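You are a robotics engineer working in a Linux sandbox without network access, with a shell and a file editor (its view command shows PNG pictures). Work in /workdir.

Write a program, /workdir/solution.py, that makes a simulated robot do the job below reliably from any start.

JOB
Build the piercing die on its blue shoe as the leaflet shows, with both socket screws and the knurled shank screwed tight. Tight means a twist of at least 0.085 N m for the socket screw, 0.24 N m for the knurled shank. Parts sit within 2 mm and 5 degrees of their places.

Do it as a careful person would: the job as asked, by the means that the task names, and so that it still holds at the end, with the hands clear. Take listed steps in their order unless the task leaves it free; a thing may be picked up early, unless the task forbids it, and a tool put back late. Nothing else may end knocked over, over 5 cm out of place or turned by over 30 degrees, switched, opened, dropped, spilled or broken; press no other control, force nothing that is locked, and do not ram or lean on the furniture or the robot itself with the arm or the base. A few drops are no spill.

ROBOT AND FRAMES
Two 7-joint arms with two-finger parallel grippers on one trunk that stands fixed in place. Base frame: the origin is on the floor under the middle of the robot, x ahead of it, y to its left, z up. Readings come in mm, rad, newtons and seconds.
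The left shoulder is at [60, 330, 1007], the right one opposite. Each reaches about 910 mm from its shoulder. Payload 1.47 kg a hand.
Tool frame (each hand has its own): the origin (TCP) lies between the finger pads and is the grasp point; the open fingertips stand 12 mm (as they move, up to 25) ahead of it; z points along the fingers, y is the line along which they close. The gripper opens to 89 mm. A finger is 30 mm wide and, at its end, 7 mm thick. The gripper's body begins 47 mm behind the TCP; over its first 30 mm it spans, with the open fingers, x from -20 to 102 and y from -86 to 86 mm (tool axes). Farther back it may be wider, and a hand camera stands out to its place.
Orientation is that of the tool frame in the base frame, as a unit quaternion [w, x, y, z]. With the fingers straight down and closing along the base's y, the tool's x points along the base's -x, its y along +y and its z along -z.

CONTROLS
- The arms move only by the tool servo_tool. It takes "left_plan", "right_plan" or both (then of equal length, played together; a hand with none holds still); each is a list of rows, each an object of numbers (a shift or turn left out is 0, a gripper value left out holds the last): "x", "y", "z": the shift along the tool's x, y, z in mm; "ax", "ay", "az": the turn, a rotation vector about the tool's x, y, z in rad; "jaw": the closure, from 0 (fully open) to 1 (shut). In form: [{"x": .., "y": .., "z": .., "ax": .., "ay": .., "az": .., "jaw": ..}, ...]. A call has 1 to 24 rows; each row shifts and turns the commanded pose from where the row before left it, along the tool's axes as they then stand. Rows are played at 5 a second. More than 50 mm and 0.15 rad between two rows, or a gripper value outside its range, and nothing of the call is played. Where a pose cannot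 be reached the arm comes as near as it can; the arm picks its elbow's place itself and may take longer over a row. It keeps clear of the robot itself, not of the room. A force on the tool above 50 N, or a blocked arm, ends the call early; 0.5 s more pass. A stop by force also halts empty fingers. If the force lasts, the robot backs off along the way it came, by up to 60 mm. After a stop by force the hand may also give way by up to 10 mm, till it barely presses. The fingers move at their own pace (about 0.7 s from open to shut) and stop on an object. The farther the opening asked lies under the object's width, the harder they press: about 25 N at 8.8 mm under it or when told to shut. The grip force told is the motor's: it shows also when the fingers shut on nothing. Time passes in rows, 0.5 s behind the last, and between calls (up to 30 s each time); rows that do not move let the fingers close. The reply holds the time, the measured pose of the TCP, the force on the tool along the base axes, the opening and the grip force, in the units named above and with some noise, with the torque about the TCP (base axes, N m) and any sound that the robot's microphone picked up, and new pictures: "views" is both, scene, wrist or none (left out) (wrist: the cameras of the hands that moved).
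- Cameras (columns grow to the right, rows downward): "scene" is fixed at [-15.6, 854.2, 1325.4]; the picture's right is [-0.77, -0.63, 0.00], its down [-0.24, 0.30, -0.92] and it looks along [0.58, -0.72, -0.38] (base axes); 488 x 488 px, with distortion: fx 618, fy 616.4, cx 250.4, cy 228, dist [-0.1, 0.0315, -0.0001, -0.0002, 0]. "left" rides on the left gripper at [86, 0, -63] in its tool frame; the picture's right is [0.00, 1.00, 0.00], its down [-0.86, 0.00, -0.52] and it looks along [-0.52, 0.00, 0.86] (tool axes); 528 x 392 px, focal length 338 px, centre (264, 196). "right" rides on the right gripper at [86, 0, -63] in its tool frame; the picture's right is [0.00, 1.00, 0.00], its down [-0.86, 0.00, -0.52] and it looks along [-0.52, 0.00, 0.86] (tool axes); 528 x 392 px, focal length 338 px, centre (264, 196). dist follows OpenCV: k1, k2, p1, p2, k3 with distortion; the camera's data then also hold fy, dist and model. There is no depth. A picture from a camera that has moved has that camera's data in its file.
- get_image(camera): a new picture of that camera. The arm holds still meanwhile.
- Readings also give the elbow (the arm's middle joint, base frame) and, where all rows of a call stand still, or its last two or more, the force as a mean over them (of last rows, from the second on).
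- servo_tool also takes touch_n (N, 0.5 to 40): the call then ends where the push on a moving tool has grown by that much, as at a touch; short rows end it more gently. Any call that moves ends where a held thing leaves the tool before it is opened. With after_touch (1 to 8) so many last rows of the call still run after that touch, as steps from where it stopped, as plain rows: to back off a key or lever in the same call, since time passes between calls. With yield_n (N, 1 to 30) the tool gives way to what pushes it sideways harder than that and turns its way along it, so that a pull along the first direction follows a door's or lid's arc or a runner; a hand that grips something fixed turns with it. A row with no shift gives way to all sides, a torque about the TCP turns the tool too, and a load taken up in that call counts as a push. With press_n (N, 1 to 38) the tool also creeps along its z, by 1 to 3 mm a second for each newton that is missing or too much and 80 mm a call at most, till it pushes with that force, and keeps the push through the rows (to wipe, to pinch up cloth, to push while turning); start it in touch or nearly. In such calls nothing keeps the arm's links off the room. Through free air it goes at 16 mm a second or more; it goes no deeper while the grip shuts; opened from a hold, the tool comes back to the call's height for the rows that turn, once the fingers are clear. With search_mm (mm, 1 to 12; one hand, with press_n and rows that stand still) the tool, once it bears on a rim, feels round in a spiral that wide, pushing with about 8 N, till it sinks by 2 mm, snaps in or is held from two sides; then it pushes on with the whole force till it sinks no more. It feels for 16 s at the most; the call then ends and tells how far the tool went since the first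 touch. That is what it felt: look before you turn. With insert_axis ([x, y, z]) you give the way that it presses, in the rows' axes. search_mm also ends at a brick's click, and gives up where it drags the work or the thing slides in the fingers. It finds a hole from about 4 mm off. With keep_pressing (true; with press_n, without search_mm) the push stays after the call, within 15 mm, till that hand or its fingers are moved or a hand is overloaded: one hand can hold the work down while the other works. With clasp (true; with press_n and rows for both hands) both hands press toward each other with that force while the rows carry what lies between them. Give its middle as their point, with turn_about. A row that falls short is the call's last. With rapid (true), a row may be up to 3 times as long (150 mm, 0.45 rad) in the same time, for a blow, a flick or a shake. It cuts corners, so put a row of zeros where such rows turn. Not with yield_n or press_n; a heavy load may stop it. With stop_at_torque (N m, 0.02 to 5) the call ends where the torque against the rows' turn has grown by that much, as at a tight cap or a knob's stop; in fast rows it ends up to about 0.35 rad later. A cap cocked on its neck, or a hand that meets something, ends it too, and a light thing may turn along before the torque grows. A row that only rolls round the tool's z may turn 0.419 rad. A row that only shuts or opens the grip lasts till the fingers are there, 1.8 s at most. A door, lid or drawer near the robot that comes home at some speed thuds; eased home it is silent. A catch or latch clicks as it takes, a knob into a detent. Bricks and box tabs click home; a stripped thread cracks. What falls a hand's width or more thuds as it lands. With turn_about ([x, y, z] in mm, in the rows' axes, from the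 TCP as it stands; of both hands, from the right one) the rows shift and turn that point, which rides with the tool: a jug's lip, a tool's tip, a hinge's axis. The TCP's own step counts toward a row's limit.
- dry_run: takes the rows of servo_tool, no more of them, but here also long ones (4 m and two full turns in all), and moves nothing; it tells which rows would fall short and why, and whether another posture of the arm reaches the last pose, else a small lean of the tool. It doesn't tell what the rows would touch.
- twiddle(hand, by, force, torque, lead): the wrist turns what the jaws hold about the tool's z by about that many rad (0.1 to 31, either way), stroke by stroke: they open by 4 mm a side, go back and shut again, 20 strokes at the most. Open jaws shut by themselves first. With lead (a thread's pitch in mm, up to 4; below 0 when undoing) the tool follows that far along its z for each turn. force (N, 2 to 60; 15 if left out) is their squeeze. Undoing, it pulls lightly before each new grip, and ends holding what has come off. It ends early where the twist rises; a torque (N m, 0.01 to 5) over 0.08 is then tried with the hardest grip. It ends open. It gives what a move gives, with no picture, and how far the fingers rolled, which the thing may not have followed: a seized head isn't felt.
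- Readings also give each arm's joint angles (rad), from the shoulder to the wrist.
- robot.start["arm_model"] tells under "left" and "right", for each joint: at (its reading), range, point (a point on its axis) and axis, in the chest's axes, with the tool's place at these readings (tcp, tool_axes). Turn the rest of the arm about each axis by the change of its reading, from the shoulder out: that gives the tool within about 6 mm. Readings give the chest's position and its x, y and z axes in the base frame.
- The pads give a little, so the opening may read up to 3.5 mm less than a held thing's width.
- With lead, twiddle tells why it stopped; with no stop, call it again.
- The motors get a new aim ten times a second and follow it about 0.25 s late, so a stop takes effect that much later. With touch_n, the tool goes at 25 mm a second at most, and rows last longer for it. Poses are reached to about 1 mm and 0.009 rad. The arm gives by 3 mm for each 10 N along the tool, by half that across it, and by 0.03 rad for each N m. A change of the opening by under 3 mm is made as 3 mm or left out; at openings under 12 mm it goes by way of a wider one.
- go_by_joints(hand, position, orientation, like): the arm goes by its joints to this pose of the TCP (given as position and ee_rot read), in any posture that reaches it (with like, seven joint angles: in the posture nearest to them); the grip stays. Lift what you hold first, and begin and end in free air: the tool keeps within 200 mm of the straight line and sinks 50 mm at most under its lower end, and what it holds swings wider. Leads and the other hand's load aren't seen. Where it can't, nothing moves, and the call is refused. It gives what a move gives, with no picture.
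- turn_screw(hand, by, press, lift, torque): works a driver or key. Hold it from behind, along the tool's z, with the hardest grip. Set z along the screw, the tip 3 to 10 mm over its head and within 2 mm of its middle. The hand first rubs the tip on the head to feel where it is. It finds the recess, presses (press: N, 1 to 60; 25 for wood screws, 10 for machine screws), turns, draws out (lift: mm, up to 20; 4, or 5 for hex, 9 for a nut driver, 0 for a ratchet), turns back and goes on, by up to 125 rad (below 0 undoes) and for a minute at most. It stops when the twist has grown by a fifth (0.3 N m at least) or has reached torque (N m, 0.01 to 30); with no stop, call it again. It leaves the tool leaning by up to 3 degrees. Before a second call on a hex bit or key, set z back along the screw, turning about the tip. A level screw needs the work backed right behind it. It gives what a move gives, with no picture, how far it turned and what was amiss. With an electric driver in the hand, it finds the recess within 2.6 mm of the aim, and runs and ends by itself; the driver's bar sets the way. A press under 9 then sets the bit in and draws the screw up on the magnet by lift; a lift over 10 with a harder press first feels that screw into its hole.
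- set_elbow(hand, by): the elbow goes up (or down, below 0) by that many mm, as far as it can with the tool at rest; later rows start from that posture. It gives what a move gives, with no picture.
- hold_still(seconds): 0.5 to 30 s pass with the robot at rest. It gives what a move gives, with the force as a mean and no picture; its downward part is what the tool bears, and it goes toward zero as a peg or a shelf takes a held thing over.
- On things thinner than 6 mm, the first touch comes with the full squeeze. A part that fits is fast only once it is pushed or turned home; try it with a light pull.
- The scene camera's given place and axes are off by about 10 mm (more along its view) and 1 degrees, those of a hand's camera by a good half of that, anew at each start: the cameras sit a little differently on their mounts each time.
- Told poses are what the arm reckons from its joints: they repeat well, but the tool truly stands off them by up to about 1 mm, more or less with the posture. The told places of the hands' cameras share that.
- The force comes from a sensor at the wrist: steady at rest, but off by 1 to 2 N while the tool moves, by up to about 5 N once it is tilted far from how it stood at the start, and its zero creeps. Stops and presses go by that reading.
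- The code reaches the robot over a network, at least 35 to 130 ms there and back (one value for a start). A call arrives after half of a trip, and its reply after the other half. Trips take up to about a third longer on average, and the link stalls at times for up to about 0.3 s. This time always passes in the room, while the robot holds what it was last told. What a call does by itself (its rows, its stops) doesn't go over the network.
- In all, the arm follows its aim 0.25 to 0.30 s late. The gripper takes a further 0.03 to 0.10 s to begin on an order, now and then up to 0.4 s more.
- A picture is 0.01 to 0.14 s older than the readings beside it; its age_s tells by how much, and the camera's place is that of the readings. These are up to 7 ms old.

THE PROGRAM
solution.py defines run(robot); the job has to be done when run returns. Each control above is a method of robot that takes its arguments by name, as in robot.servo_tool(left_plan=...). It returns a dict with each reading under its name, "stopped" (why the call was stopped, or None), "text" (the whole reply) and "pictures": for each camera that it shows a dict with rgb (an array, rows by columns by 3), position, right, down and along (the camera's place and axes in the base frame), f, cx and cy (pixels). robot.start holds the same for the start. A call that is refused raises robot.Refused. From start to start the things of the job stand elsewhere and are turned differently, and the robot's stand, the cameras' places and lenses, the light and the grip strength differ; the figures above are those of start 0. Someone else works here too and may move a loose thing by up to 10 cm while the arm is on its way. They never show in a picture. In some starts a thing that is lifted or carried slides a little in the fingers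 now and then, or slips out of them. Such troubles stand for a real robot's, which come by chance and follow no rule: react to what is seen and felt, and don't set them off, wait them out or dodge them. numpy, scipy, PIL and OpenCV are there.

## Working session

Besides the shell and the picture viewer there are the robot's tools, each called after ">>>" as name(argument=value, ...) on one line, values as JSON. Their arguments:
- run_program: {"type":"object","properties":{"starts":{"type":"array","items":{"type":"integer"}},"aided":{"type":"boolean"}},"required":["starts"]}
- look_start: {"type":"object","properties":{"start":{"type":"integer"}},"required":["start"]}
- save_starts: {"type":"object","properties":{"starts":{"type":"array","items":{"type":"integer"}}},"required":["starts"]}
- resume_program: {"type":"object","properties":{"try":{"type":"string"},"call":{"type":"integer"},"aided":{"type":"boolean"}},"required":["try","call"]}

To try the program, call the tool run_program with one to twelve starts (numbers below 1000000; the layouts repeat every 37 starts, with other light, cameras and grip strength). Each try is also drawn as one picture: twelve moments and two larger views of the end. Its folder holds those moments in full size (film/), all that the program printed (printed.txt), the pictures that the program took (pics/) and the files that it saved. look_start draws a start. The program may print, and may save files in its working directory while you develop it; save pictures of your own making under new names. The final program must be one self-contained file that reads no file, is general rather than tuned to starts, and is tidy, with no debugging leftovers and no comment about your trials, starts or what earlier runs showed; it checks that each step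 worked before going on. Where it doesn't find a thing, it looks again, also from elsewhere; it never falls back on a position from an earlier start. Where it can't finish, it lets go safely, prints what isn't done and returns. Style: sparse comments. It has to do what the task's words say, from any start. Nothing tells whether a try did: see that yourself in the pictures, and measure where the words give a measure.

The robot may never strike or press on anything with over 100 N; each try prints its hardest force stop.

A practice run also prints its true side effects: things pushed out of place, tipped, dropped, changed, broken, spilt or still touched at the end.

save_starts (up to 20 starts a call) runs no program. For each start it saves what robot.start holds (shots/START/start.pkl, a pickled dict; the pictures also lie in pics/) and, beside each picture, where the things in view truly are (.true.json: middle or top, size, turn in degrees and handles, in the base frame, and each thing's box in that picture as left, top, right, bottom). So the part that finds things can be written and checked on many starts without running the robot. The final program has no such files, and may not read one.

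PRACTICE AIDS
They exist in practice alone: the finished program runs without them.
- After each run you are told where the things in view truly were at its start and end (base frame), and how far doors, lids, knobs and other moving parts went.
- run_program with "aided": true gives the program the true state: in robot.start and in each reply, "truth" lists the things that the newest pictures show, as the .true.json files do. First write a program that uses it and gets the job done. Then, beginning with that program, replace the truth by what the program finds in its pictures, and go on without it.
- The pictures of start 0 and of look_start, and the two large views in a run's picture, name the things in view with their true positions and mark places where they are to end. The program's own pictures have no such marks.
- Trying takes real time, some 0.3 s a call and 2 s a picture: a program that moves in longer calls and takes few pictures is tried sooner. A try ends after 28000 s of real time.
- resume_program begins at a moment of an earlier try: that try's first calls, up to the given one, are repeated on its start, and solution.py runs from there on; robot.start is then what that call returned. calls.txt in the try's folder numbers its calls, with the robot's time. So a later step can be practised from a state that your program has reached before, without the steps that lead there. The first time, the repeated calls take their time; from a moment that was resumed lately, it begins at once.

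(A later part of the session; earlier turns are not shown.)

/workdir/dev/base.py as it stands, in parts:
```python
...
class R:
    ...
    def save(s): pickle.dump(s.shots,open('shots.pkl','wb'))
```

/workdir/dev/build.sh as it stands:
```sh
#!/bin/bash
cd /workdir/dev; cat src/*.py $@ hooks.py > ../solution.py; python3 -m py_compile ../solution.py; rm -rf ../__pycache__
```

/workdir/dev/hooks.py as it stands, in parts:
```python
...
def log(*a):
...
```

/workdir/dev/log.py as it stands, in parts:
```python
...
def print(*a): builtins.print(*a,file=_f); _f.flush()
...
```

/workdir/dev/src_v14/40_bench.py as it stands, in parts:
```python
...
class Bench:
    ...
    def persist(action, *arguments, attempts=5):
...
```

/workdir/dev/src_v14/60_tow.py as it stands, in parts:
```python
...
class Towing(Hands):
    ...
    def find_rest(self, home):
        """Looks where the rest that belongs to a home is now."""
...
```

```bash
cd /workdir/runs/034_start107; ls; cat printed.txt; ls pics | wc -l; ls pics | head -120 | tr '\n' ' '; sed -n 1,10p calls.txt
```

```text
calls.txt
film
film.png
pics
printed.txt
solution.py
Trying again: a plate's rest is out of place.
Trying again: a plate's rest is out of place.
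Trying again: a plate's rest is out of place.
Left for later: a plate's rest is out of place.
Trying again: the stripper slipped out of the fingers.
348
000_left.json 000_left.png 000_right.json 000_right.png 000_scene.json 000_scene.png 004_left.json 004_left.png 005_left.json 005_left.png 006_left.json 006_left.png 009_right.json 009_right.png 010_right.json 010_right.png 012_right.json 012_right.png 013_right.json 013_right.png 015_right.json 015_right.png 016_right.json 016_right.png 018_right.json 018_right.png 021_left.json 021_left.png 022_left.json 022_left.png 024_left.json 024_left.png 025_left.json 025_left.png 029_right.json 029_right.png 039_right.json 039_right.png 040_right.json 040_right.png 042_right.json 042_right.png 043_right.json 043_right.png 051_right.json 051_right.png 052_right.json 052_right.png 054_right.json 054_right.png 055_right.json 055_right.png 057_right.json 057_right.png 058_right.json 058_right.png 059_right.json 059_right.png 065_right.json 065_right.png 067_right.json 067_right.png 068_right.json 068_right.png 069_right.json 069_right.png 073_right.json 073_right.png 074_right.json 074_right.png 075_right.json 075_right.png 076_right.json 076_right.png 080_right.json 080_right.png 081_right.json 081_right.png 082_right.json 082_right.png 084_right.json 084_right.png 085_right.json 085_right.png 086_right.json 086_right.png 089_right.json 089_right.png 093_right.json 093_right.png 094_right.json 094_right.png 095_right.json 095_right.png 096_right.json 096_right.png 101_right.json 101_right.png 102_right.json 102_right.png 103_right.json 103_right.png 108_right.json 108_right.png 110_right.json 110_right.png 111_right.json 111_right.png 112_right.json 112_right.png 113_right.json 113_right.png 114_right.json 114_right.png 119_right.json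 119_right.png 120_right.json 120_right.png 121_right.json 121_right.png 1 3.8 s go_by_joints
2 7.4 s go_by_joints
3 10.0 s servo_tool
4 12.2 s servo_tool
5 15.0 s servo_tool
6 18.1 s servo_tool
7 19.6 s servo_tool
8 21.7 s servo_tool
9 23.8 s servo_tool
10 30.1 s servo_tool
```

View /workdir/runs/034_start107/film.png

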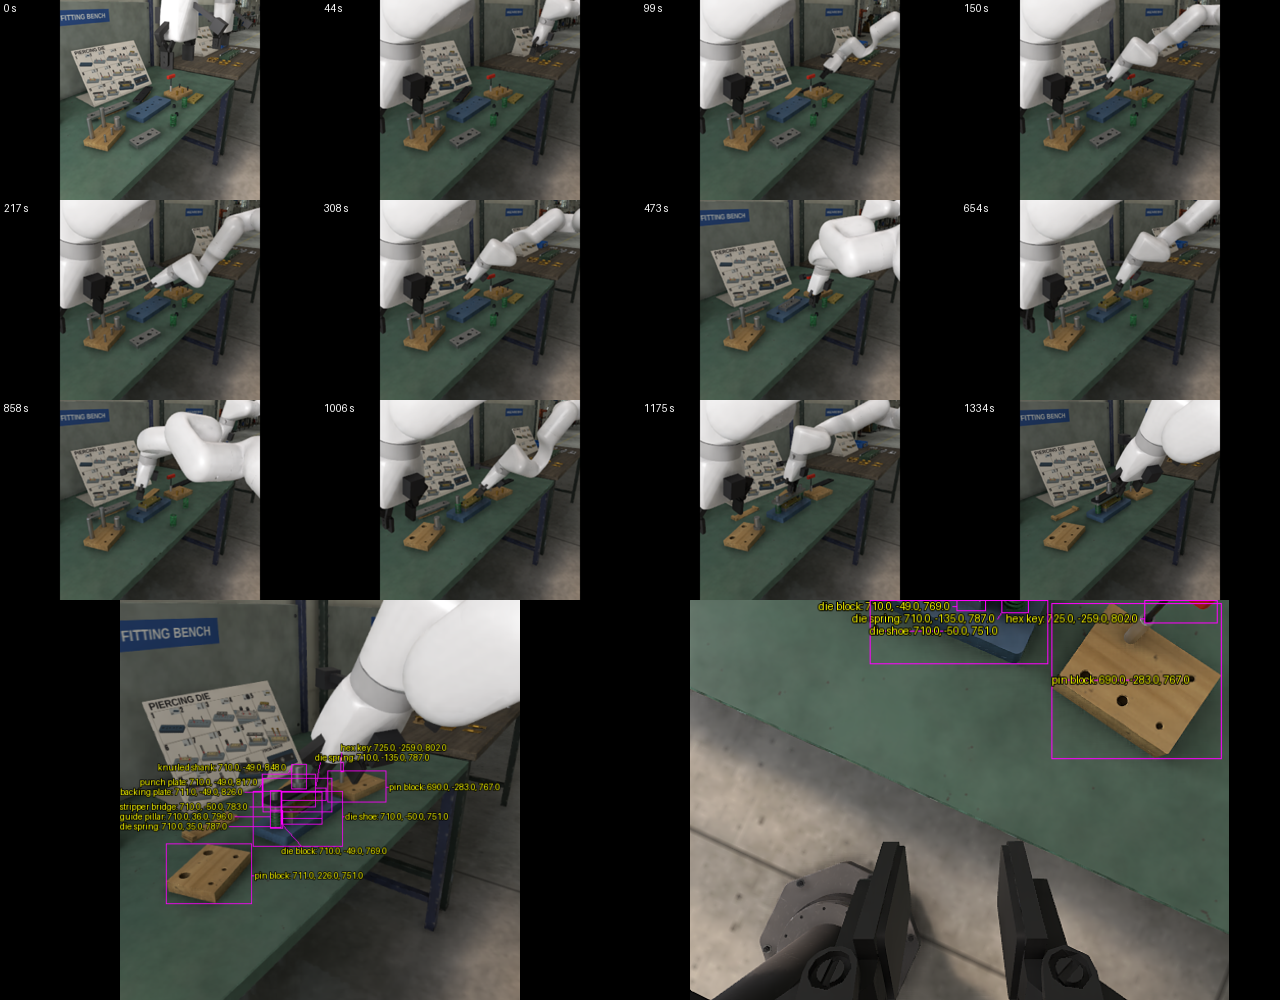

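```bash
cd /workdir/runs/034_start107; cat ../../dev/mont.py; python3 - <<'E'
from PIL import Image, ImageDraw
import glob
fs=[f for f in sorted(glob.glob('pics/*_right.png')) if 29<=int(f[5:8])<=135]
print(len(fs))
def sheet(fs,name,cols=4,w=396,h=294):
    im=Image.new('RGB',(cols*w,((len(fs)+cols-1)//cols)*h))
    for i,f in enumerate(fs):
        a=Image.open(f).convert('RGB').resize((w,h)).point(lambda v:int(255*(v/255)**0.7)); ImageDraw.Draw(a).text((4,4),f[5:8],fill=(255,255,0)); im.paste(a,((i%cols)*w,(i//cols)*h))
    im.save(name)
sheet(fs[:20],'/tmp/a.png'); sheet(fs[20:44],'/tmp/b.png')
E
sed -n 25,135p calls.txt | awk '{printf "%s:%s ",$1,$2}'
```

```text
import sys,pickle,numpy as np
from PIL import Image,ImageDraw
def mont(ims,cols,out,scale=1,labels=None):
    ims=[Image.fromarray(i) if isinstance(i,np.ndarray) else i for i in ims]
    w=int(max(i.size[0] for i in ims)*scale); h=int(max(i.size[1] for i in ims)*scale)
    W=Image.new('RGB',(w*cols,h*((len(ims)+cols-1)//cols)))
    for k,i in enumerate(ims):
        i=i.resize((int(i.size[0]*scale),int(i.size[1]*scale)),Image.LANCZOS)
        if labels: ImageDraw.Draw(i).text((3,3),str(labels[k]),fill=(255,255,0))
        W.paste(i,((k%cols)*w,(k//cols)*h))
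    W.save(out)
if __name__=='__main__':
    S=pickle.load(open(sys.argv[1]+'/shots.pkl','rb'))
    idx=eval(sys.argv[2]) if sys.argv[2]!='all' else range(len(S))
    mont([S[i]['pic']['rgb'] for i in idx],int(sys.argv[3]),'pics/a.png',float(sys.argv[4]),[f"{i} {S[i]['tag']}" for i in idx])
49
25:97.2 26:99.0 27:103.2 28:104.8 29:106.4 30:115.3 31:118.1 32:120.1 33:125.5 34:126.7 35:128.5 36:131.7 37:133.3 38:134.9 39:141.9 40:143.4 41:145.2 42:149.8 43:152.6 44:153.9 45:155.3 46:156.7 47:159.7 48:161.2 49:162.8 50:167.1 51:169.9 52:171.2 53:174.0 54:175.7 55:177.1 56:181.1 57:183.8 58:185.1 59:187.7 60:189.2 61:190.9 62:193.8 63:195.3 64:196.8 65:199.1 66:200.8 67:203.4 68:206.1 69:207.4 70:210.3 71:211.9 72:213.4 73:217.4 74:220.1 75:221.1 76:222.4 77:225.8 78:227.4 79:229.0 80:235.5 81:237.4 82:238.8 83:243.1 84:244.7 85:246.3 86:249.3 87:250.9 88:252.4 89:258.2 90:260.2 91:261.6 92:264.9 93:266.4 94:268.0 95:271.4 96:274.1 97:275.3 98:276.7 99:278.1 100:280.9 101:282.5 102:284.1 103:287.5 104:290.2 105:291.5 106:294.1 107:295.8 108:297.2 109:301.3 110:302.8 111:304.3 112:307.9 113:310.6 114:311.9 115:314.8 116:316.1 117:317.7 118:318.9 119:320.5 120:324.1 121:326.8 122:328.1 123:330.7 124:332.4 125:334.0 126:337.6 127:340.3 128:341.6 129:344.8 130:346.4 131:347.8 132:351.2 133:354.0 134:355.9 135:357.7 
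```

View /tmp/a.png

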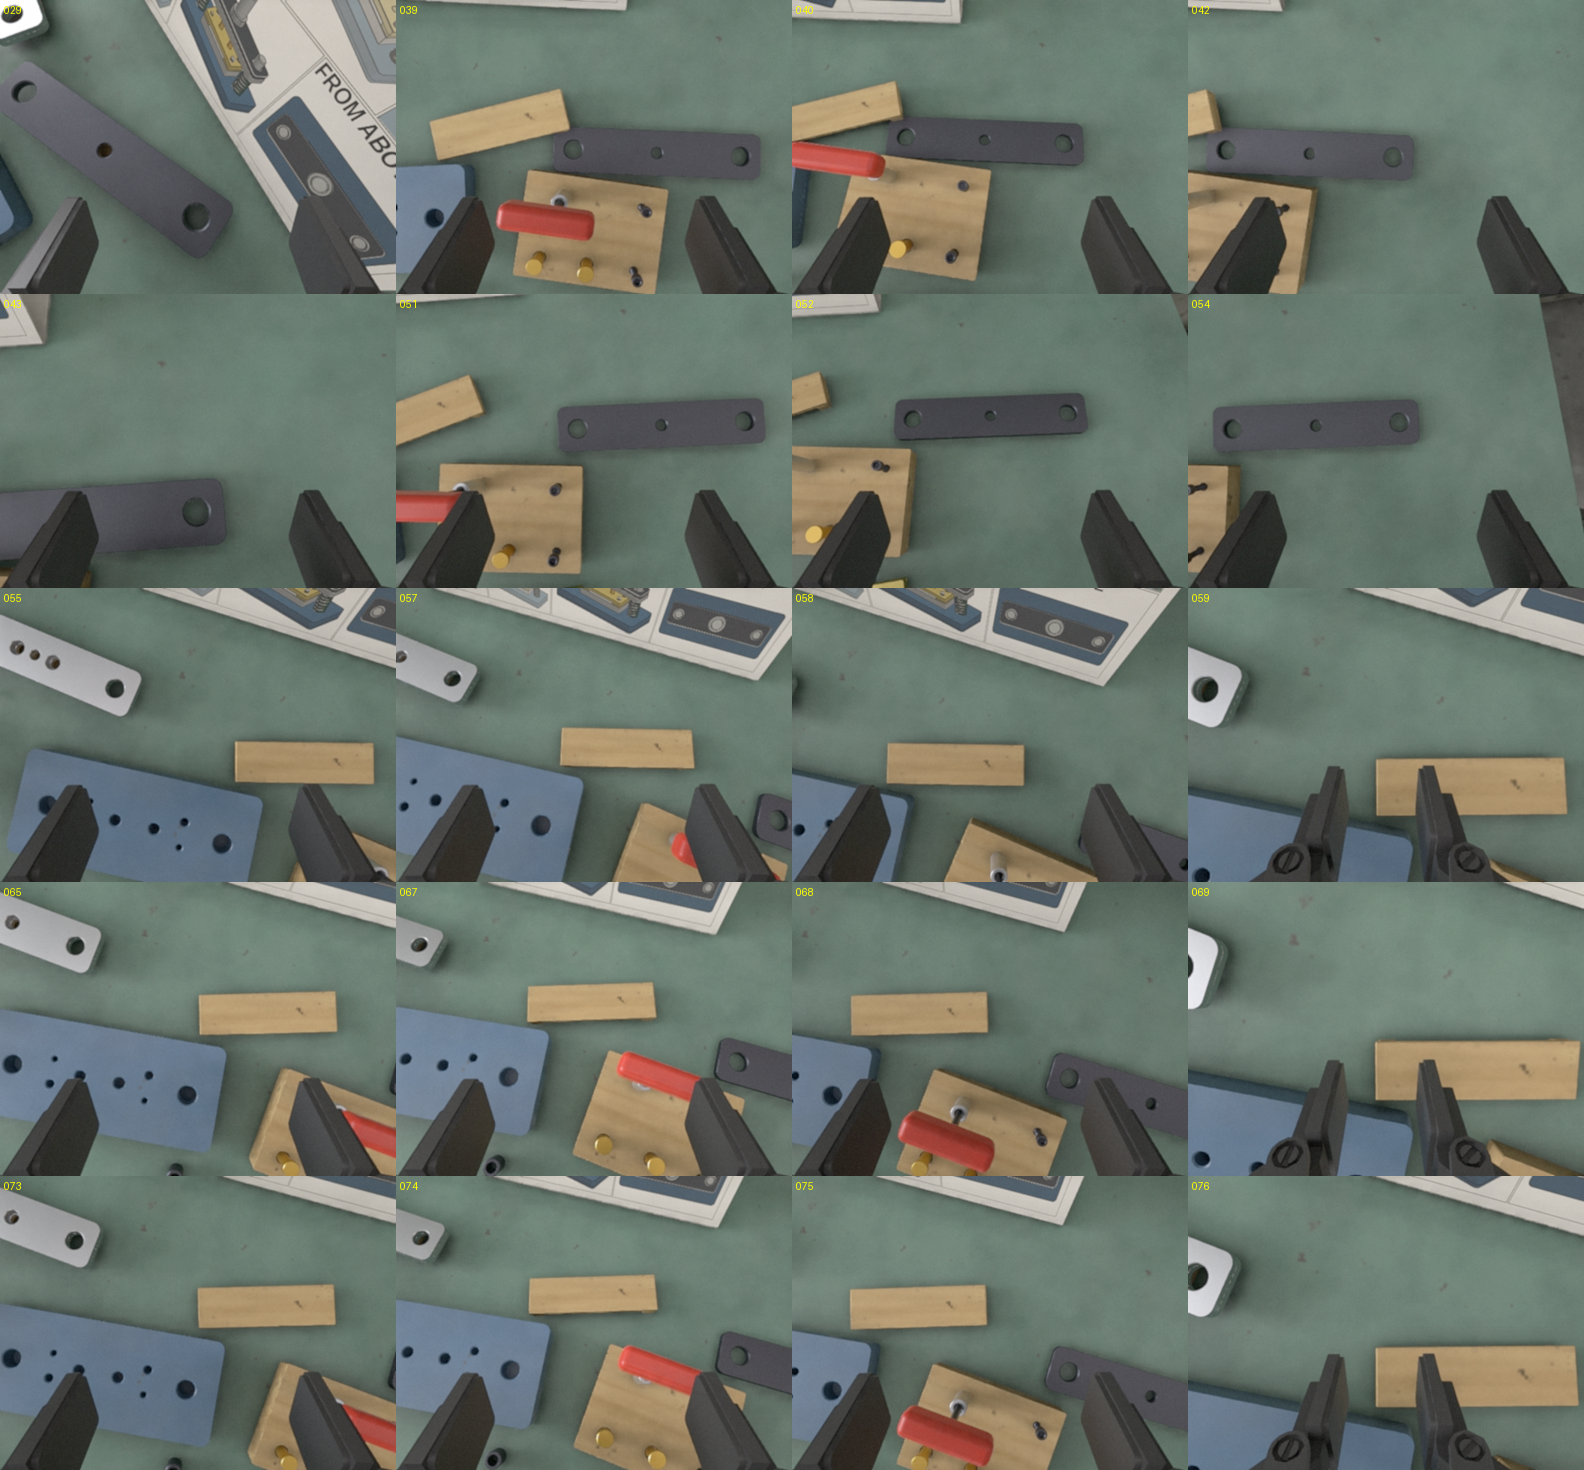

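```bash
cd /workdir/runs; cp 034_start101/solution.py /workdir/dev/final_v14.py; python3 - <<'E'
from PIL import Image, ImageDraw
import glob
im=Image.new('RGB',(4*400,3*330))
for i,s in enumerate(range(101,113)):
    f=sorted(glob.glob(f'034_start{s}/film/*.png'))[-1]
    a=Image.open(f).convert('RGB'); w,h=a.size
    a=a.crop((int(w*.05),int(h*.27),int(w*.80),int(h*.27)+int(w*.75*330/400))).resize((400,330),Image.LANCZOS).point(lambda v:int(255*(v/255)**0.7)); ImageDraw.Draw(a).text((4,4),str(s),fill=(255,255,0)); im.paste(a,((i%4)*400,(i//4)*330))
im.save('/tmp/c.png')
E
grep -n '"rest"' -A3 /workdir/dev/src/10_geom.py; cat /workdir/dev/plain.py
```

```text
146:    "rest": Shape(slabs=[(40, 136, 0, 4), (40, 12, 4, 13, -62), (40, 12, 4, 13, 62)]),
147-    "die block": Shape(slabs=[(116, 48, 0, 15)], rims=mirrored(14.2, (19, 0, 8.2), (46, 12, 4.2), (46, -12, 3.0))),
148-    "stripper": Shape(slabs=[(116, 48, 0, 12)], rims=mirrored(11.2, (19, 0, 5.3), (46, 12, 4.2), (46, -12, 3.0))),
149-    "punch plate": Shape(slabs=[(210, 46, 0, 10)], rims=mirrored(9.5, (85, 0, 9.5), (19, 0, 7.5)) + [(0, 0, 9.5, 4.2)]),

MODES = {}
SEED = 1
RESUME = None
```

View /tmp/c.png

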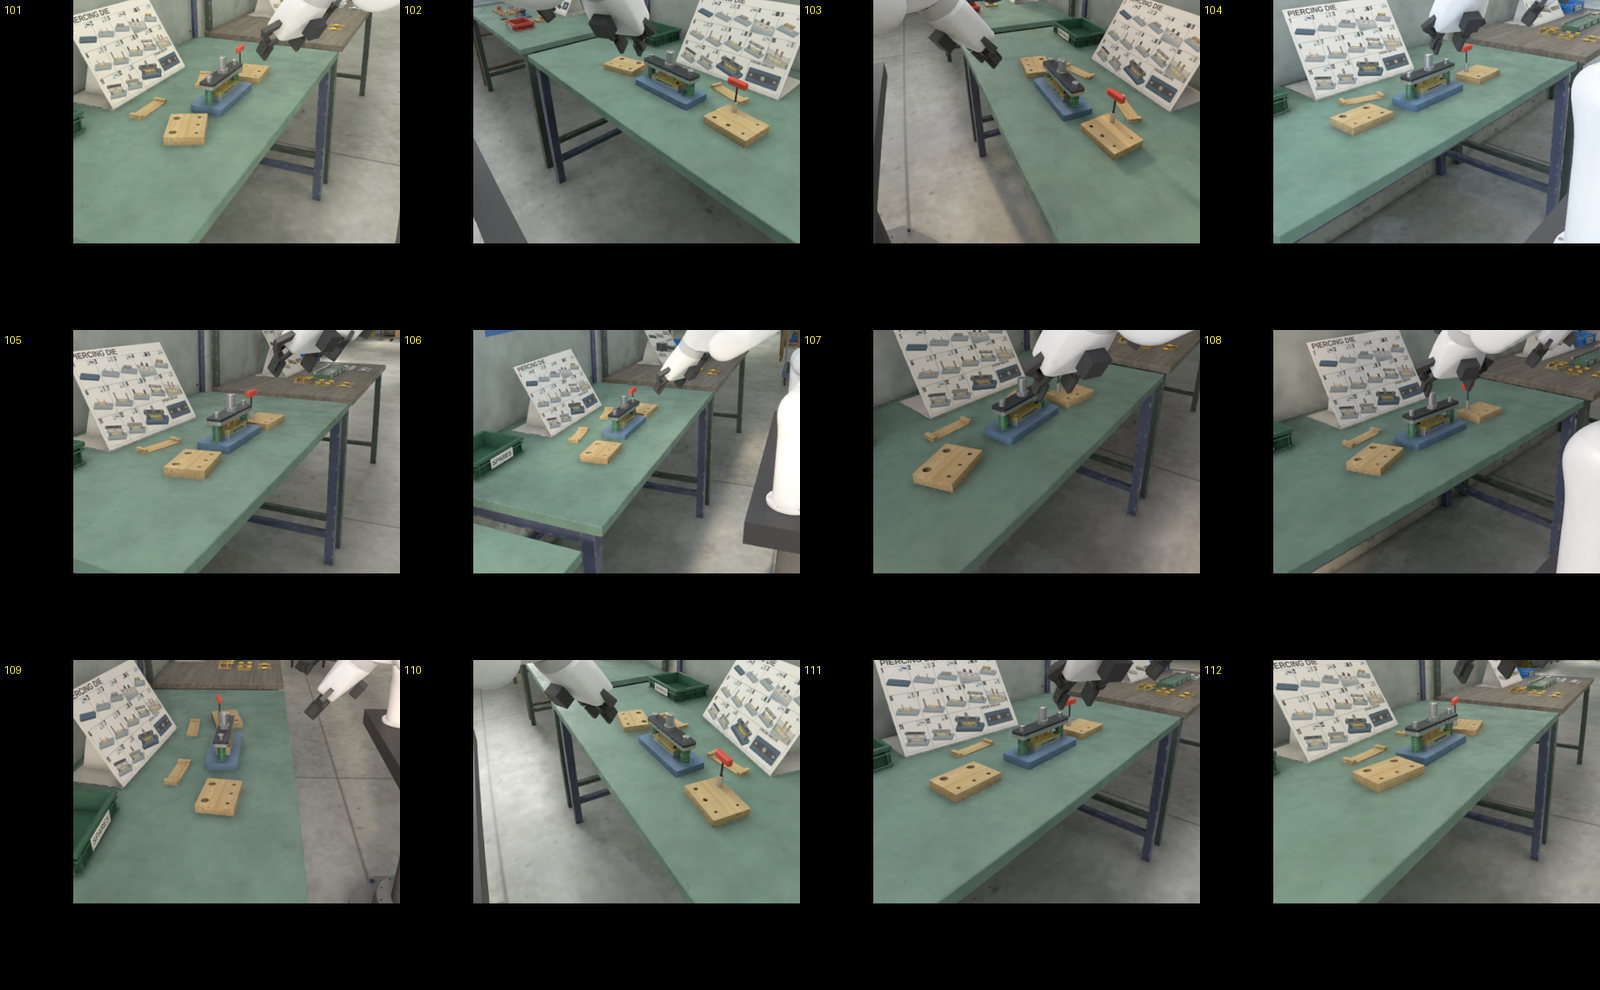

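```bash
cd /workdir/dev; cat > exp8.py <<'E'
MODES = {}
SEED = 3
RESUME = None
def experiment(job):
    """the first tow alone"""
    pull = job.pull
    def pulling(arm, poses, on_rest, zero):
        log("path", np.round([p[:2] for p, R in poses[::2]]).tolist(), on_rest)
        pull(arm, poses, on_rest, zero)
    job.pull = pulling
    log("homes", [(h.p, h.yaw) for h in job.homes])
    job.persist(job.bring_within_reach, "backing plate", attempts=2)
    r = job.find_rest(job.astray[0]); log("REST", r.p - job.astray[0].p, r.yaw, r.score)
E
./build.sh exp8.py
```

```text
(no output)
```

>>> run_program(starts=[107,144,181,255], aided=true)

```text
start 107: the program ran to its end; ended at 155 s after 43 calls; force stops 0; side effects: none; picture: runs/035_start107/film.png
truly, at the start (base frame, mm): die block middle [580.0, 147.0, 747.0], turned -101.0 degrees; stripper bridge middle [583.0, -280.0, 746.0], turned -90.0 degrees; punch plate middle [849.0, 81.0, 758.0], turned -101.0 degrees; backing plate middle [837.0, -154.0, 757.0], turned -70.0 degrees; guide pillar middle [728.0, 272.0, 796.0], turned -73.0 degrees; die spring middle [546.0, 6.0, 765.0], turned -120.0 degrees; steel dowel middle [669.0, 260.0, 768.0], turned -73.0 degrees; die bush middle [628.0, -137.0, 747.0], turned -93.0 degrees; piercing punch middle [669.0, -233.0, 765.0], turned -101.0 degrees; guide pillar middle [751.0, 196.0, 796.0], turned -73.0 degrees; die spring middle [588.0, -169.0, 765.0], turned -105.0 degrees; steel dowel middle [682.0, 217.0, 768.0], turned -73.0 degrees; die bush middle [576.0, -73.0, 747.0], turned -63.0 degrees; piercing punch middle [660.0, -277.0, 765.0], turned -101.0 degrees; socket screw middle [652.0, -322.0, 765.0], turned -101.0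 degrees; socket screw middle [711.0, -333.0, 765.0], turned -101.0 degrees
truly, at the end (base frame, mm): die block middle [580.0, 147.0, 747.0], turned -101.0 degrees; stripper bridge middle [583.0, -280.0, 746.0], turned -90.0 degrees; punch plate middle [849.0, 81.0, 758.0], turned -101.0 degrees; backing plate middle [756.0, -409.0, 744.0], turned -98.0 degrees; guide pillar middle [728.0, 272.0, 796.0], turned -73.0 degrees; die spring middle [546.0, 6.0, 765.0], turned -120.0 degrees; steel dowel middle [669.0, 260.0, 768.0], turned -73.0 degrees; die bush middle [628.0, -137.0, 747.0], turned -93.0 degrees; piercing punch middle [669.0, -233.0, 765.0], turned -101.0 degrees; guide pillar middle [751.0, 196.0, 796.0], turned -73.0 degrees; die spring middle [588.0, -169.0, 765.0], turned -105.0 degrees; steel dowel middle [682.0, 217.0, 768.0], turned -73.0 degrees; die bush middle [576.0, -73.0, 747.0], turned -63.0 degrees; piercing punch middle [660.0, -277.0, 765.0], turned -101.0 degrees; socket screw middle [652.0, -322.0, 765.0], turned -101.0 degrees; socket screw middle [711.0, -333.0, 765.0], turned -101.0 degrees
Not done: a plate's rest may be out of its place.

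start 144: the program ran to its end; ended at 160 s after 44 calls; force stops 0; side effects: ds backing rest tipped; picture: runs/035_start144/film.png
truly, at the start (base frame, mm): die block middle [580.0, 147.0, 747.0], turned -101.0 degrees; stripper bridge middle [583.0, -280.0, 746.0], turned -90.0 degrees; punch plate middle [849.0, 81.0, 758.0], turned -101.0 degrees; backing plate middle [837.0, -154.0, 757.0], turned -70.0 degrees; guide pillar middle [728.0, 272.0, 796.0], turned -73.0 degrees; die spring middle [546.0, 6.0, 765.0], turned -120.0 degrees; steel dowel middle [669.0, 260.0, 768.0], turned -73.0 degrees; die bush middle [628.0, -137.0, 747.0], turned -93.0 degrees; piercing punch middle [669.0, -233.0, 765.0], turned -101.0 degrees; guide pillar middle [751.0, 196.0, 796.0], turned -73.0 degrees; die spring middle [588.0, -169.0, 765.0], turned -105.0 degrees; steel dowel middle [682.0, 217.0, 768.0], turned -73.0 degrees; die bush middle [576.0, -73.0, 747.0], turned -63.0 degrees; piercing punch middle [660.0, -277.0, 765.0], turned -101.0 degrees; socket screw middle [652.0, -322.0, 765.0], turned -101.0 degrees; socket screw middle [711.0, -333.0, 765.0], turned -101.0 degrees
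truly, at the end (base frame, mm): die block middle [580.0, 147.0, 747.0], turned -101.0 degrees; stripper bridge middle [583.0, -280.0, 746.0], turned -90.0 degrees; punch plate middle [849.0, 81.0, 758.0], turned -101.0 degrees; backing plate middle [749.0, -444.0, 744.0], turned -99.0 degrees; guide pillar middle [728.0, 272.0, 796.0], turned -73.0 degrees; die spring middle [546.0, 6.0, 765.0], turned -120.0 degrees; steel dowel middle [669.0, 260.0, 768.0], turned -73.0 degrees; die bush middle [628.0, -137.0, 747.0], turned -93.0 degrees; piercing punch middle [669.0, -233.0, 765.0], turned -101.0 degrees; guide pillar middle [751.0, 196.0, 796.0], turned -73.0 degrees; die spring middle [588.0, -169.0, 765.0], turned -105.0 degrees; steel dowel middle [682.0, 217.0, 768.0], turned -73.0 degrees; die bush middle [576.0, -73.0, 747.0], turned -63.0 degrees; piercing punch middle [660.0, -277.0, 765.0], turned -101.0 degrees; socket screw middle [652.0, -322.0, 765.0], turned -101.0 degrees; socket screw middle [711.0, -333.0, 765.0], turned -101.0 degrees
Not done: a plate's rest may be out of its place.

start 181: the program ran to its end; ended at 154 s after 44 calls; force stops 0; side effects: ds backing rest tipped; picture: runs/035_start181/film.png
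truly, at the start (base frame, mm): die block middle [580.0, 147.0, 747.0], turned -101.0 degrees; stripper bridge middle [583.0, -280.0, 746.0], turned -90.0 degrees; punch plate middle [849.0, 81.0, 758.0], turned -101.0 degrees; backing plate middle [837.0, -154.0, 757.0], turned -70.0 degrees; guide pillar middle [728.0, 272.0, 796.0], turned -73.0 degrees; die spring middle [546.0, 6.0, 765.0], turned -120.0 degrees; steel dowel middle [669.0, 260.0, 768.0], turned -73.0 degrees; die bush middle [628.0, -137.0, 747.0], turned -93.0 degrees; piercing punch middle [669.0, -233.0, 765.0], turned -101.0 degrees; guide pillar middle [751.0, 196.0, 796.0], turned -73.0 degrees; die spring middle [588.0, -169.0, 765.0], turned -105.0 degrees; steel dowel middle [682.0, 217.0, 768.0], turned -73.0 degrees; die bush middle [576.0, -73.0, 747.0], turned -63.0 degrees; piercing punch middle [660.0, -277.0, 765.0], turned -101.0 degrees; socket screw middle [652.0, -322.0, 765.0], turned -101.0 degrees; socket screw middle [711.0, -333.0, 765.0], turned -101.0 degrees
truly, at the end (base frame, mm): die block middle [580.0, 147.0, 747.0], turned -101.0 degrees; stripper bridge middle [583.0, -280.0, 746.0], turned -90.0 degrees; punch plate middle [849.0, 81.0, 758.0], turned -101.0 degrees; backing plate middle [753.0, -445.0, 744.0], turned -98.0 degrees; guide pillar middle [728.0, 272.0, 796.0], turned -73.0 degrees; die spring middle [546.0, 6.0, 765.0], turned -120.0 degrees; steel dowel middle [669.0, 260.0, 768.0], turned -73.0 degrees; die bush middle [628.0, -137.0, 747.0], turned -93.0 degrees; piercing punch middle [669.0, -233.0, 765.0], turned -101.0 degrees; guide pillar middle [751.0, 196.0, 796.0], turned -73.0 degrees; die spring middle [588.0, -169.0, 765.0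], turned -105.0 degrees; steel dowel middle [682.0, 217.0, 768.0], turned -73.0 degrees; die bush middle [576.0, -73.0, 747.0], turned -63.0 degrees; piercing punch middle [660.0, -277.0, 765.0], turned -101.0 degrees; socket screw middle [652.0, -322.0, 765.0], turned -101.0 degrees; socket screw middle [711.0, -333.0, 765.0], turned -101.0 degrees
Not done: a plate's rest may be out of its place.

start 255: the program ran to its end; ended at 146 s after 43 calls; force stops 0; side effects: none; picture: runs/035_start255/film.png
truly, at the start (base frame, mm): die block middle [580.0, 147.0, 747.0], turned -101.0 degrees; stripper bridge middle [583.0, -280.0, 746.0], turned -90.0 degrees; punch plate middle [849.0, 81.0, 758.0], turned -101.0 degrees; backing plate middle [837.0, -154.0, 757.0], turned -70.0 degrees; guide pillar middle [728.0, 272.0, 796.0], turned -73.0 degrees; die spring middle [546.0, 6.0, 765.0], turned -120.0 degrees; steel dowel middle [669.0, 260.0, 768.0], turned -73.0 degrees; die bush middle [628.0, -137.0, 747.0], turned -93.0 degrees; piercing punch middle [669.0, -233.0, 765.0], turned -101.0 degrees; guide pillar middle [751.0, 196.0, 796.0], turned -73.0 degrees; die spring middle [588.0, -169.0, 765.0], turned -105.0 degrees; steel dowel middle [682.0, 217.0, 768.0], turned -73.0 degrees; die bush middle [576.0, -73.0, 747.0], turned -63.0 degrees; piercing punch middle [660.0, -277.0, 765.0], turned -101.0 degrees; socket screw middle [652.0, -322.0, 765.0], turned -101.0 degrees; socket screw middle [711.0, -333.0, 765.0], turned -101.0 degrees
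truly, at the end (base frame, mm): die block middle [580.0, 147.0, 747.0], turned -101.0 degrees; stripper bridge middle [583.0, -280.0, 746.0], turned -90.0 degrees; punch plate middle [849.0, 81.0, 758.0], turned -101.0 degrees; backing plate middle [753.0, -403.0, 744.0], turned -98.0 degrees; guide pillar middle [728.0, 272.0, 796.0], turned -73.0 degrees; die spring middle [546.0, 6.0, 765.0], turned -120.0 degrees; steel dowel middle [669.0, 260.0, 768.0], turned -73.0 degrees; die bush middle [628.0, -137.0, 747.0], turned -93.0 degrees; piercing punch middle [669.0, -233.0, 765.0], turned -101.0 degrees; guide pillar middle [751.0, 196.0, 796.0], turned -73.0 degrees; die spring middle [588.0, -169.0, 765.0], turned -105.0 degrees; steel dowel middle [682.0, 217.0, 768.0], turned -73.0 degrees; die bush middle [576.0, -73.0, 747.0], turned -63.0 degrees; piercing punch middle [660.0, -277.0, 765.0], turned -101.0 degrees; socket screw middle [652.0, -322.0, 765.0], turned -101.0 degrees; socket screw middle [711.0, -333.0, 765.0], turned -101.0 degrees
Not done: a plate's rest may be out of its place.
```

```bash
cd /workdir/runs; for s in 107 144 181 255; do echo == $s; grep -v "spot\|guess\|calibrate\|socket" 035_start$s/log.txt | cut -c1-420; done
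```

```text
== 107
  18    53 layout 33 /workdir/runs/035_start107 
  18    53 homes [(array([849.23,  81.15, 740.43]), -10.225958288445453), (array([ 837.05, -153.94,  740.43]), 19.468478387014517)] 
  18    53 tow backing plate 1 7.0 25 55 [ 783.15 -359.71  740.43] -110 
  20    80 hole [-0.33  0.95  0.  ] 0.58 #0
  22    86 hooked [-0.07  0.02 -3.51] [0.7 1.4 2.2] 0.1 
  22    86 path [[861.0, -239.0], [858.0, -259.0], [855.0, -278.0], [851.0, -298.0], [845.0, -317.0], [837.0, -335.0], [827.0, -352.0], [814.0, -368.0], [801.0, -383.0], [788.0, -398.0], [775.0, -414.0], [762.0, -429.0], [749.0, -444.0]] True 
  23    91 pulled True [ 6.91  5.65 -9.31] [ 2.7  7.7 21.8] 
  24    95 pulled True [-4.81 -2.8  -0.9 ] [1.5 2.7 3.3] 
  25    96 pulled True [-1.42 -1.   -0.1 ] [-1.6  2.9  4.5] 
  29   106 track rack [ 0.51 -0.56  0.  ] 0.1 0.85 0.85 
  29   106 found backing plate [ 762.65 -353.65  744.43] [0. 0. 1.] -97.1 T[[762,-354,744,-97,0]] 
  29   106 tow backing plate 1 4.0 7 -9 [ 755.18 -413.18  740.43] -97 
  30   117 hole [ 0.46 -0.42  0.  ] 0.66 #4
  32   122 hooked [ 0.45  0.22 -2.51] [ 0.1  0.3 -0.2] -1.0 
  32   122 path [[746.0, -437.0], [744.0, -457.0], [741.0, -477.0], [739.0, -497.0]] False 
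  33   127 pulled True [ 2.17  5.23 -0.2 ] [0.1 4.5 4.2] 
  37   136 found backing plate [ 756.91 -408.3   744.43] [0. 0. 1.] -98.2 T[[756,-409,744,-98,0]] 
  40   147 found rest [ 839.8  -155.65  746.93] [0. 0. 1.] -161.5 T[] 
  40   147 REST [ 2.75 -1.7   0.  ] -161.5 0.76 
  43   155 end real 437.48 cpu 44.13 
== 144
  18    54 layout 33 /workdir/runs/035_start144 
  18    54 homes [(array([848.39,  79.24, 739.96]), -10.597036025029713), (array([ 835.88, -153.57,  739.96]), 19.816941678351075)] 
  18    54 tow backing plate 1 7.3 25 55 [ 783.24 -359.67  739.96] -110 
  20    81 hole [0.81 0.47 0.  ] 0.66 #0
  22    86 hooked [ 0.57  0.45 -3.15] [-0.7  0.7  3.3] 0.6 
  22    86 path [[862.0, -238.0], [859.0, -258.0], [856.0, -278.0], [853.0, -298.0], [847.0, -317.0], [839.0, -335.0], [828.0, -352.0], [816.0, -368.0], [803.0, -383.0], [790.0, -398.0], [777.0, -414.0], [764.0, -429.0], [751.0, -444.0]] True 
  23    92 pulled True [ 7.89  1.93 -8.65] [ 5.   3.6 20. ] 
  24    96 pulled True [-4.92  0.23 -1.2 ] [2.4 2.  4.1] 
  25    96 pulled True [0.33 0.27 0.1 ] [1.6 2.2 4.4] 
  29   106 track rack [ 0.32 -0.15  0.  ] -0.1 0.9 0.9 
  29   106 found backing plate [ 764.49 -354.04  743.96] [0. 0. 1.] -96.0 T[[764,-354,744,-96,0]] 
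  29   106 tow backing plate 1 5.0 10 -9 [ 749.53 -441.13  739.96] -100 
  30   117 hole [-0.15  0.04  0.  ] 0.78 #4
  32   123 hooked [-0.01 -0.75 -1.85] [ 0.2 -0.1  1.1] 0.7 
  32   123 path [[748.0, -438.0], [746.0, -458.0], [744.0, -478.0], [741.0, -498.0], [733.0, -516.0]] False 
  33   129 pulled True [ 2.    6.12 -0.2 ] [1.  3.9 5. ] 
  34   130 pulled True [ 0.47 -1.36  0.1 ] [2.4 3.4 5.7] 
  38   139 found backing plate [ 750.01 -443.47  743.96] [0. 0. 1.] -99.4 T[[749,-444,744,-99,0]] 
  41   150 found rest [ 796.5  -187.91  755.42] [0. 0. 1.] -172.4 T[] 
  41   150 REST [-39.41 -34.37   8.96] -172.41 0.62 
  44   160 end real 452.09 cpu 45.05 
== 181
  18    53 layout 33 /workdir/runs/035_start181 
  18    53 homes [(array([848.69,  80.96, 739.15]), -10.828449409184289), (array([ 836.28, -153.84,  739.15]), 19.64929032740514)] 
  18    53 tow backing plate 1 7.3 25 55 [ 783.03 -359.78  739.15] -110 
  20    80 hole [0.22 1.01 0.  ] 0.55 #0
  22    85 hooked [ 0.39 -0.03 -2.73] [0.  0.  2.8] 0.0 
  22    85 path [[861.0, -239.0], [858.0, -258.0], [856.0, -278.0], [852.0, -298.0], [846.0, -317.0], [838.0, -335.0], [827.0, -352.0], [815.0, -368.0], [802.0, -383.0], [789.0, -398.0], [776.0, -414.0], [763.0, -429.0], [750.0, -444.0]] True 
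  23    91 pulled True [ 6.99  1.69 -8.13] [ 6.8  3.8 17.4] 
  24    95 pulled True [-4.44 -0.97 -1.  ] [2.2 1.8 3.2] 
  25    95 pulled True [-0.66 -0.15 -0.2 ] [0.9 0.8 3.6] 
  29   104 track rack [0.39 0.47 0.  ] -0.1 0.71 0.71 
  29   104 found backing plate [ 763.21 -353.53  743.95] [0.07 0.01 1.  ] -96.3 T[[763,-355,744,-96,0]] 
  29   104 tow backing plate 1 4.0 10 -9 [ 753.05 -443.01  739.15] -96 
  30   115 hole [ 0.74 -0.1   0.  ] 0.7 #4
  32   120 hooked [-0.21  0.69 -3.43] [0.2 0.3 0.5] 0.1 
  32   120 path [[748.0, -436.0], [745.0, -456.0], [743.0, -476.0], [741.0, -496.0], [738.0, -516.0]] False 
  33   125 pulled True [2.44 6.24 0.  ] [0.8 4.8 5.6] 
  34   127 pulled True [-0.26 -0.58  0.  ] [1.1 4.1 4.5] 
  38   135 found backing plate [ 753.23 -443.44  743.15] [0. 0. 1.] -98.4 T[[753,-445,744,-98,0]] 
  41   145 found rest [ 809.81 -177.06  755.17] [-0.  0.  1.] -163.9 T[] 
  41   145 REST [-26.45 -23.22   9.51] -163.87 0.63 
  44   154 end real 438.51 cpu 44.58 
== 255
  18    52 layout 33 /workdir/runs/035_start255 
  18    52 homes [(array([848.57,  80.12, 739.48]), -10.674442046583085), (array([ 836.75, -155.04,  739.48]), 19.847580208067463)] 
  18    52 tow backing plate -1 10 4 19 [ 846.93 -183.26  752.48] -70 
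  20    80 hole [0.26 1.23 0.  ] 0.85 #0
  22    85 hooked [ 0.44 -0.46 -4.17] [ 0.  -1.3  0.8] -0.8 
  27    95 found backing plate [ 844.87 -180.82  756.88] [0.03 0.01 1.  ] -71.0 T[[845,-180,757,-71,0]] 
  27    95 tow backing plate 1 10 28 41 [ 773.91 -410.67  739.48] -114 
  28   103 hole [0.46 0.5  0.  ] 0.75 #4
  30   108 hooked [ 0.64 -0.04 -3.78] [-0.4 -0.9  0. ] -1.1 
  30   108 path [[868.0, -265.0], [865.0, -285.0], [862.0, -305.0], [858.0, -325.0], [852.0, -344.0], [844.0, -362.0], [833.0, -379.0], [820.0, -394.0], [807.0, -409.0], [794.0, -424.0], [781.0, -439.0], [768.0, -454.0], [755.0, -470.0], [742.0, -485.0]] True 
  31   114 pulled True [ 6.64 -5.63 -9.78] [ 1.5 -3.2 19.2] 
  32   118 pulled True [-3.3   6.22 -0.1 ] [1.6 0.2 1.6] 
  33   120 pulled True [-0.05  0.81  0.6 ] [1.1 1.5 4.1] 
  37   128 found backing plate [ 753.3  -403.13  743.48] [0. 0. 1.] -98.6 T[[753,-403,744,-98,0]] 
  40   138 found rest [ 841.36 -173.73  745.98] [0. 0. 1.] -159.6 T[] 
  40   138 REST [  4.62 -18.68   0.  ] -159.64 0.73 
  43   146 end real 403.52 cpu 39.51 
```

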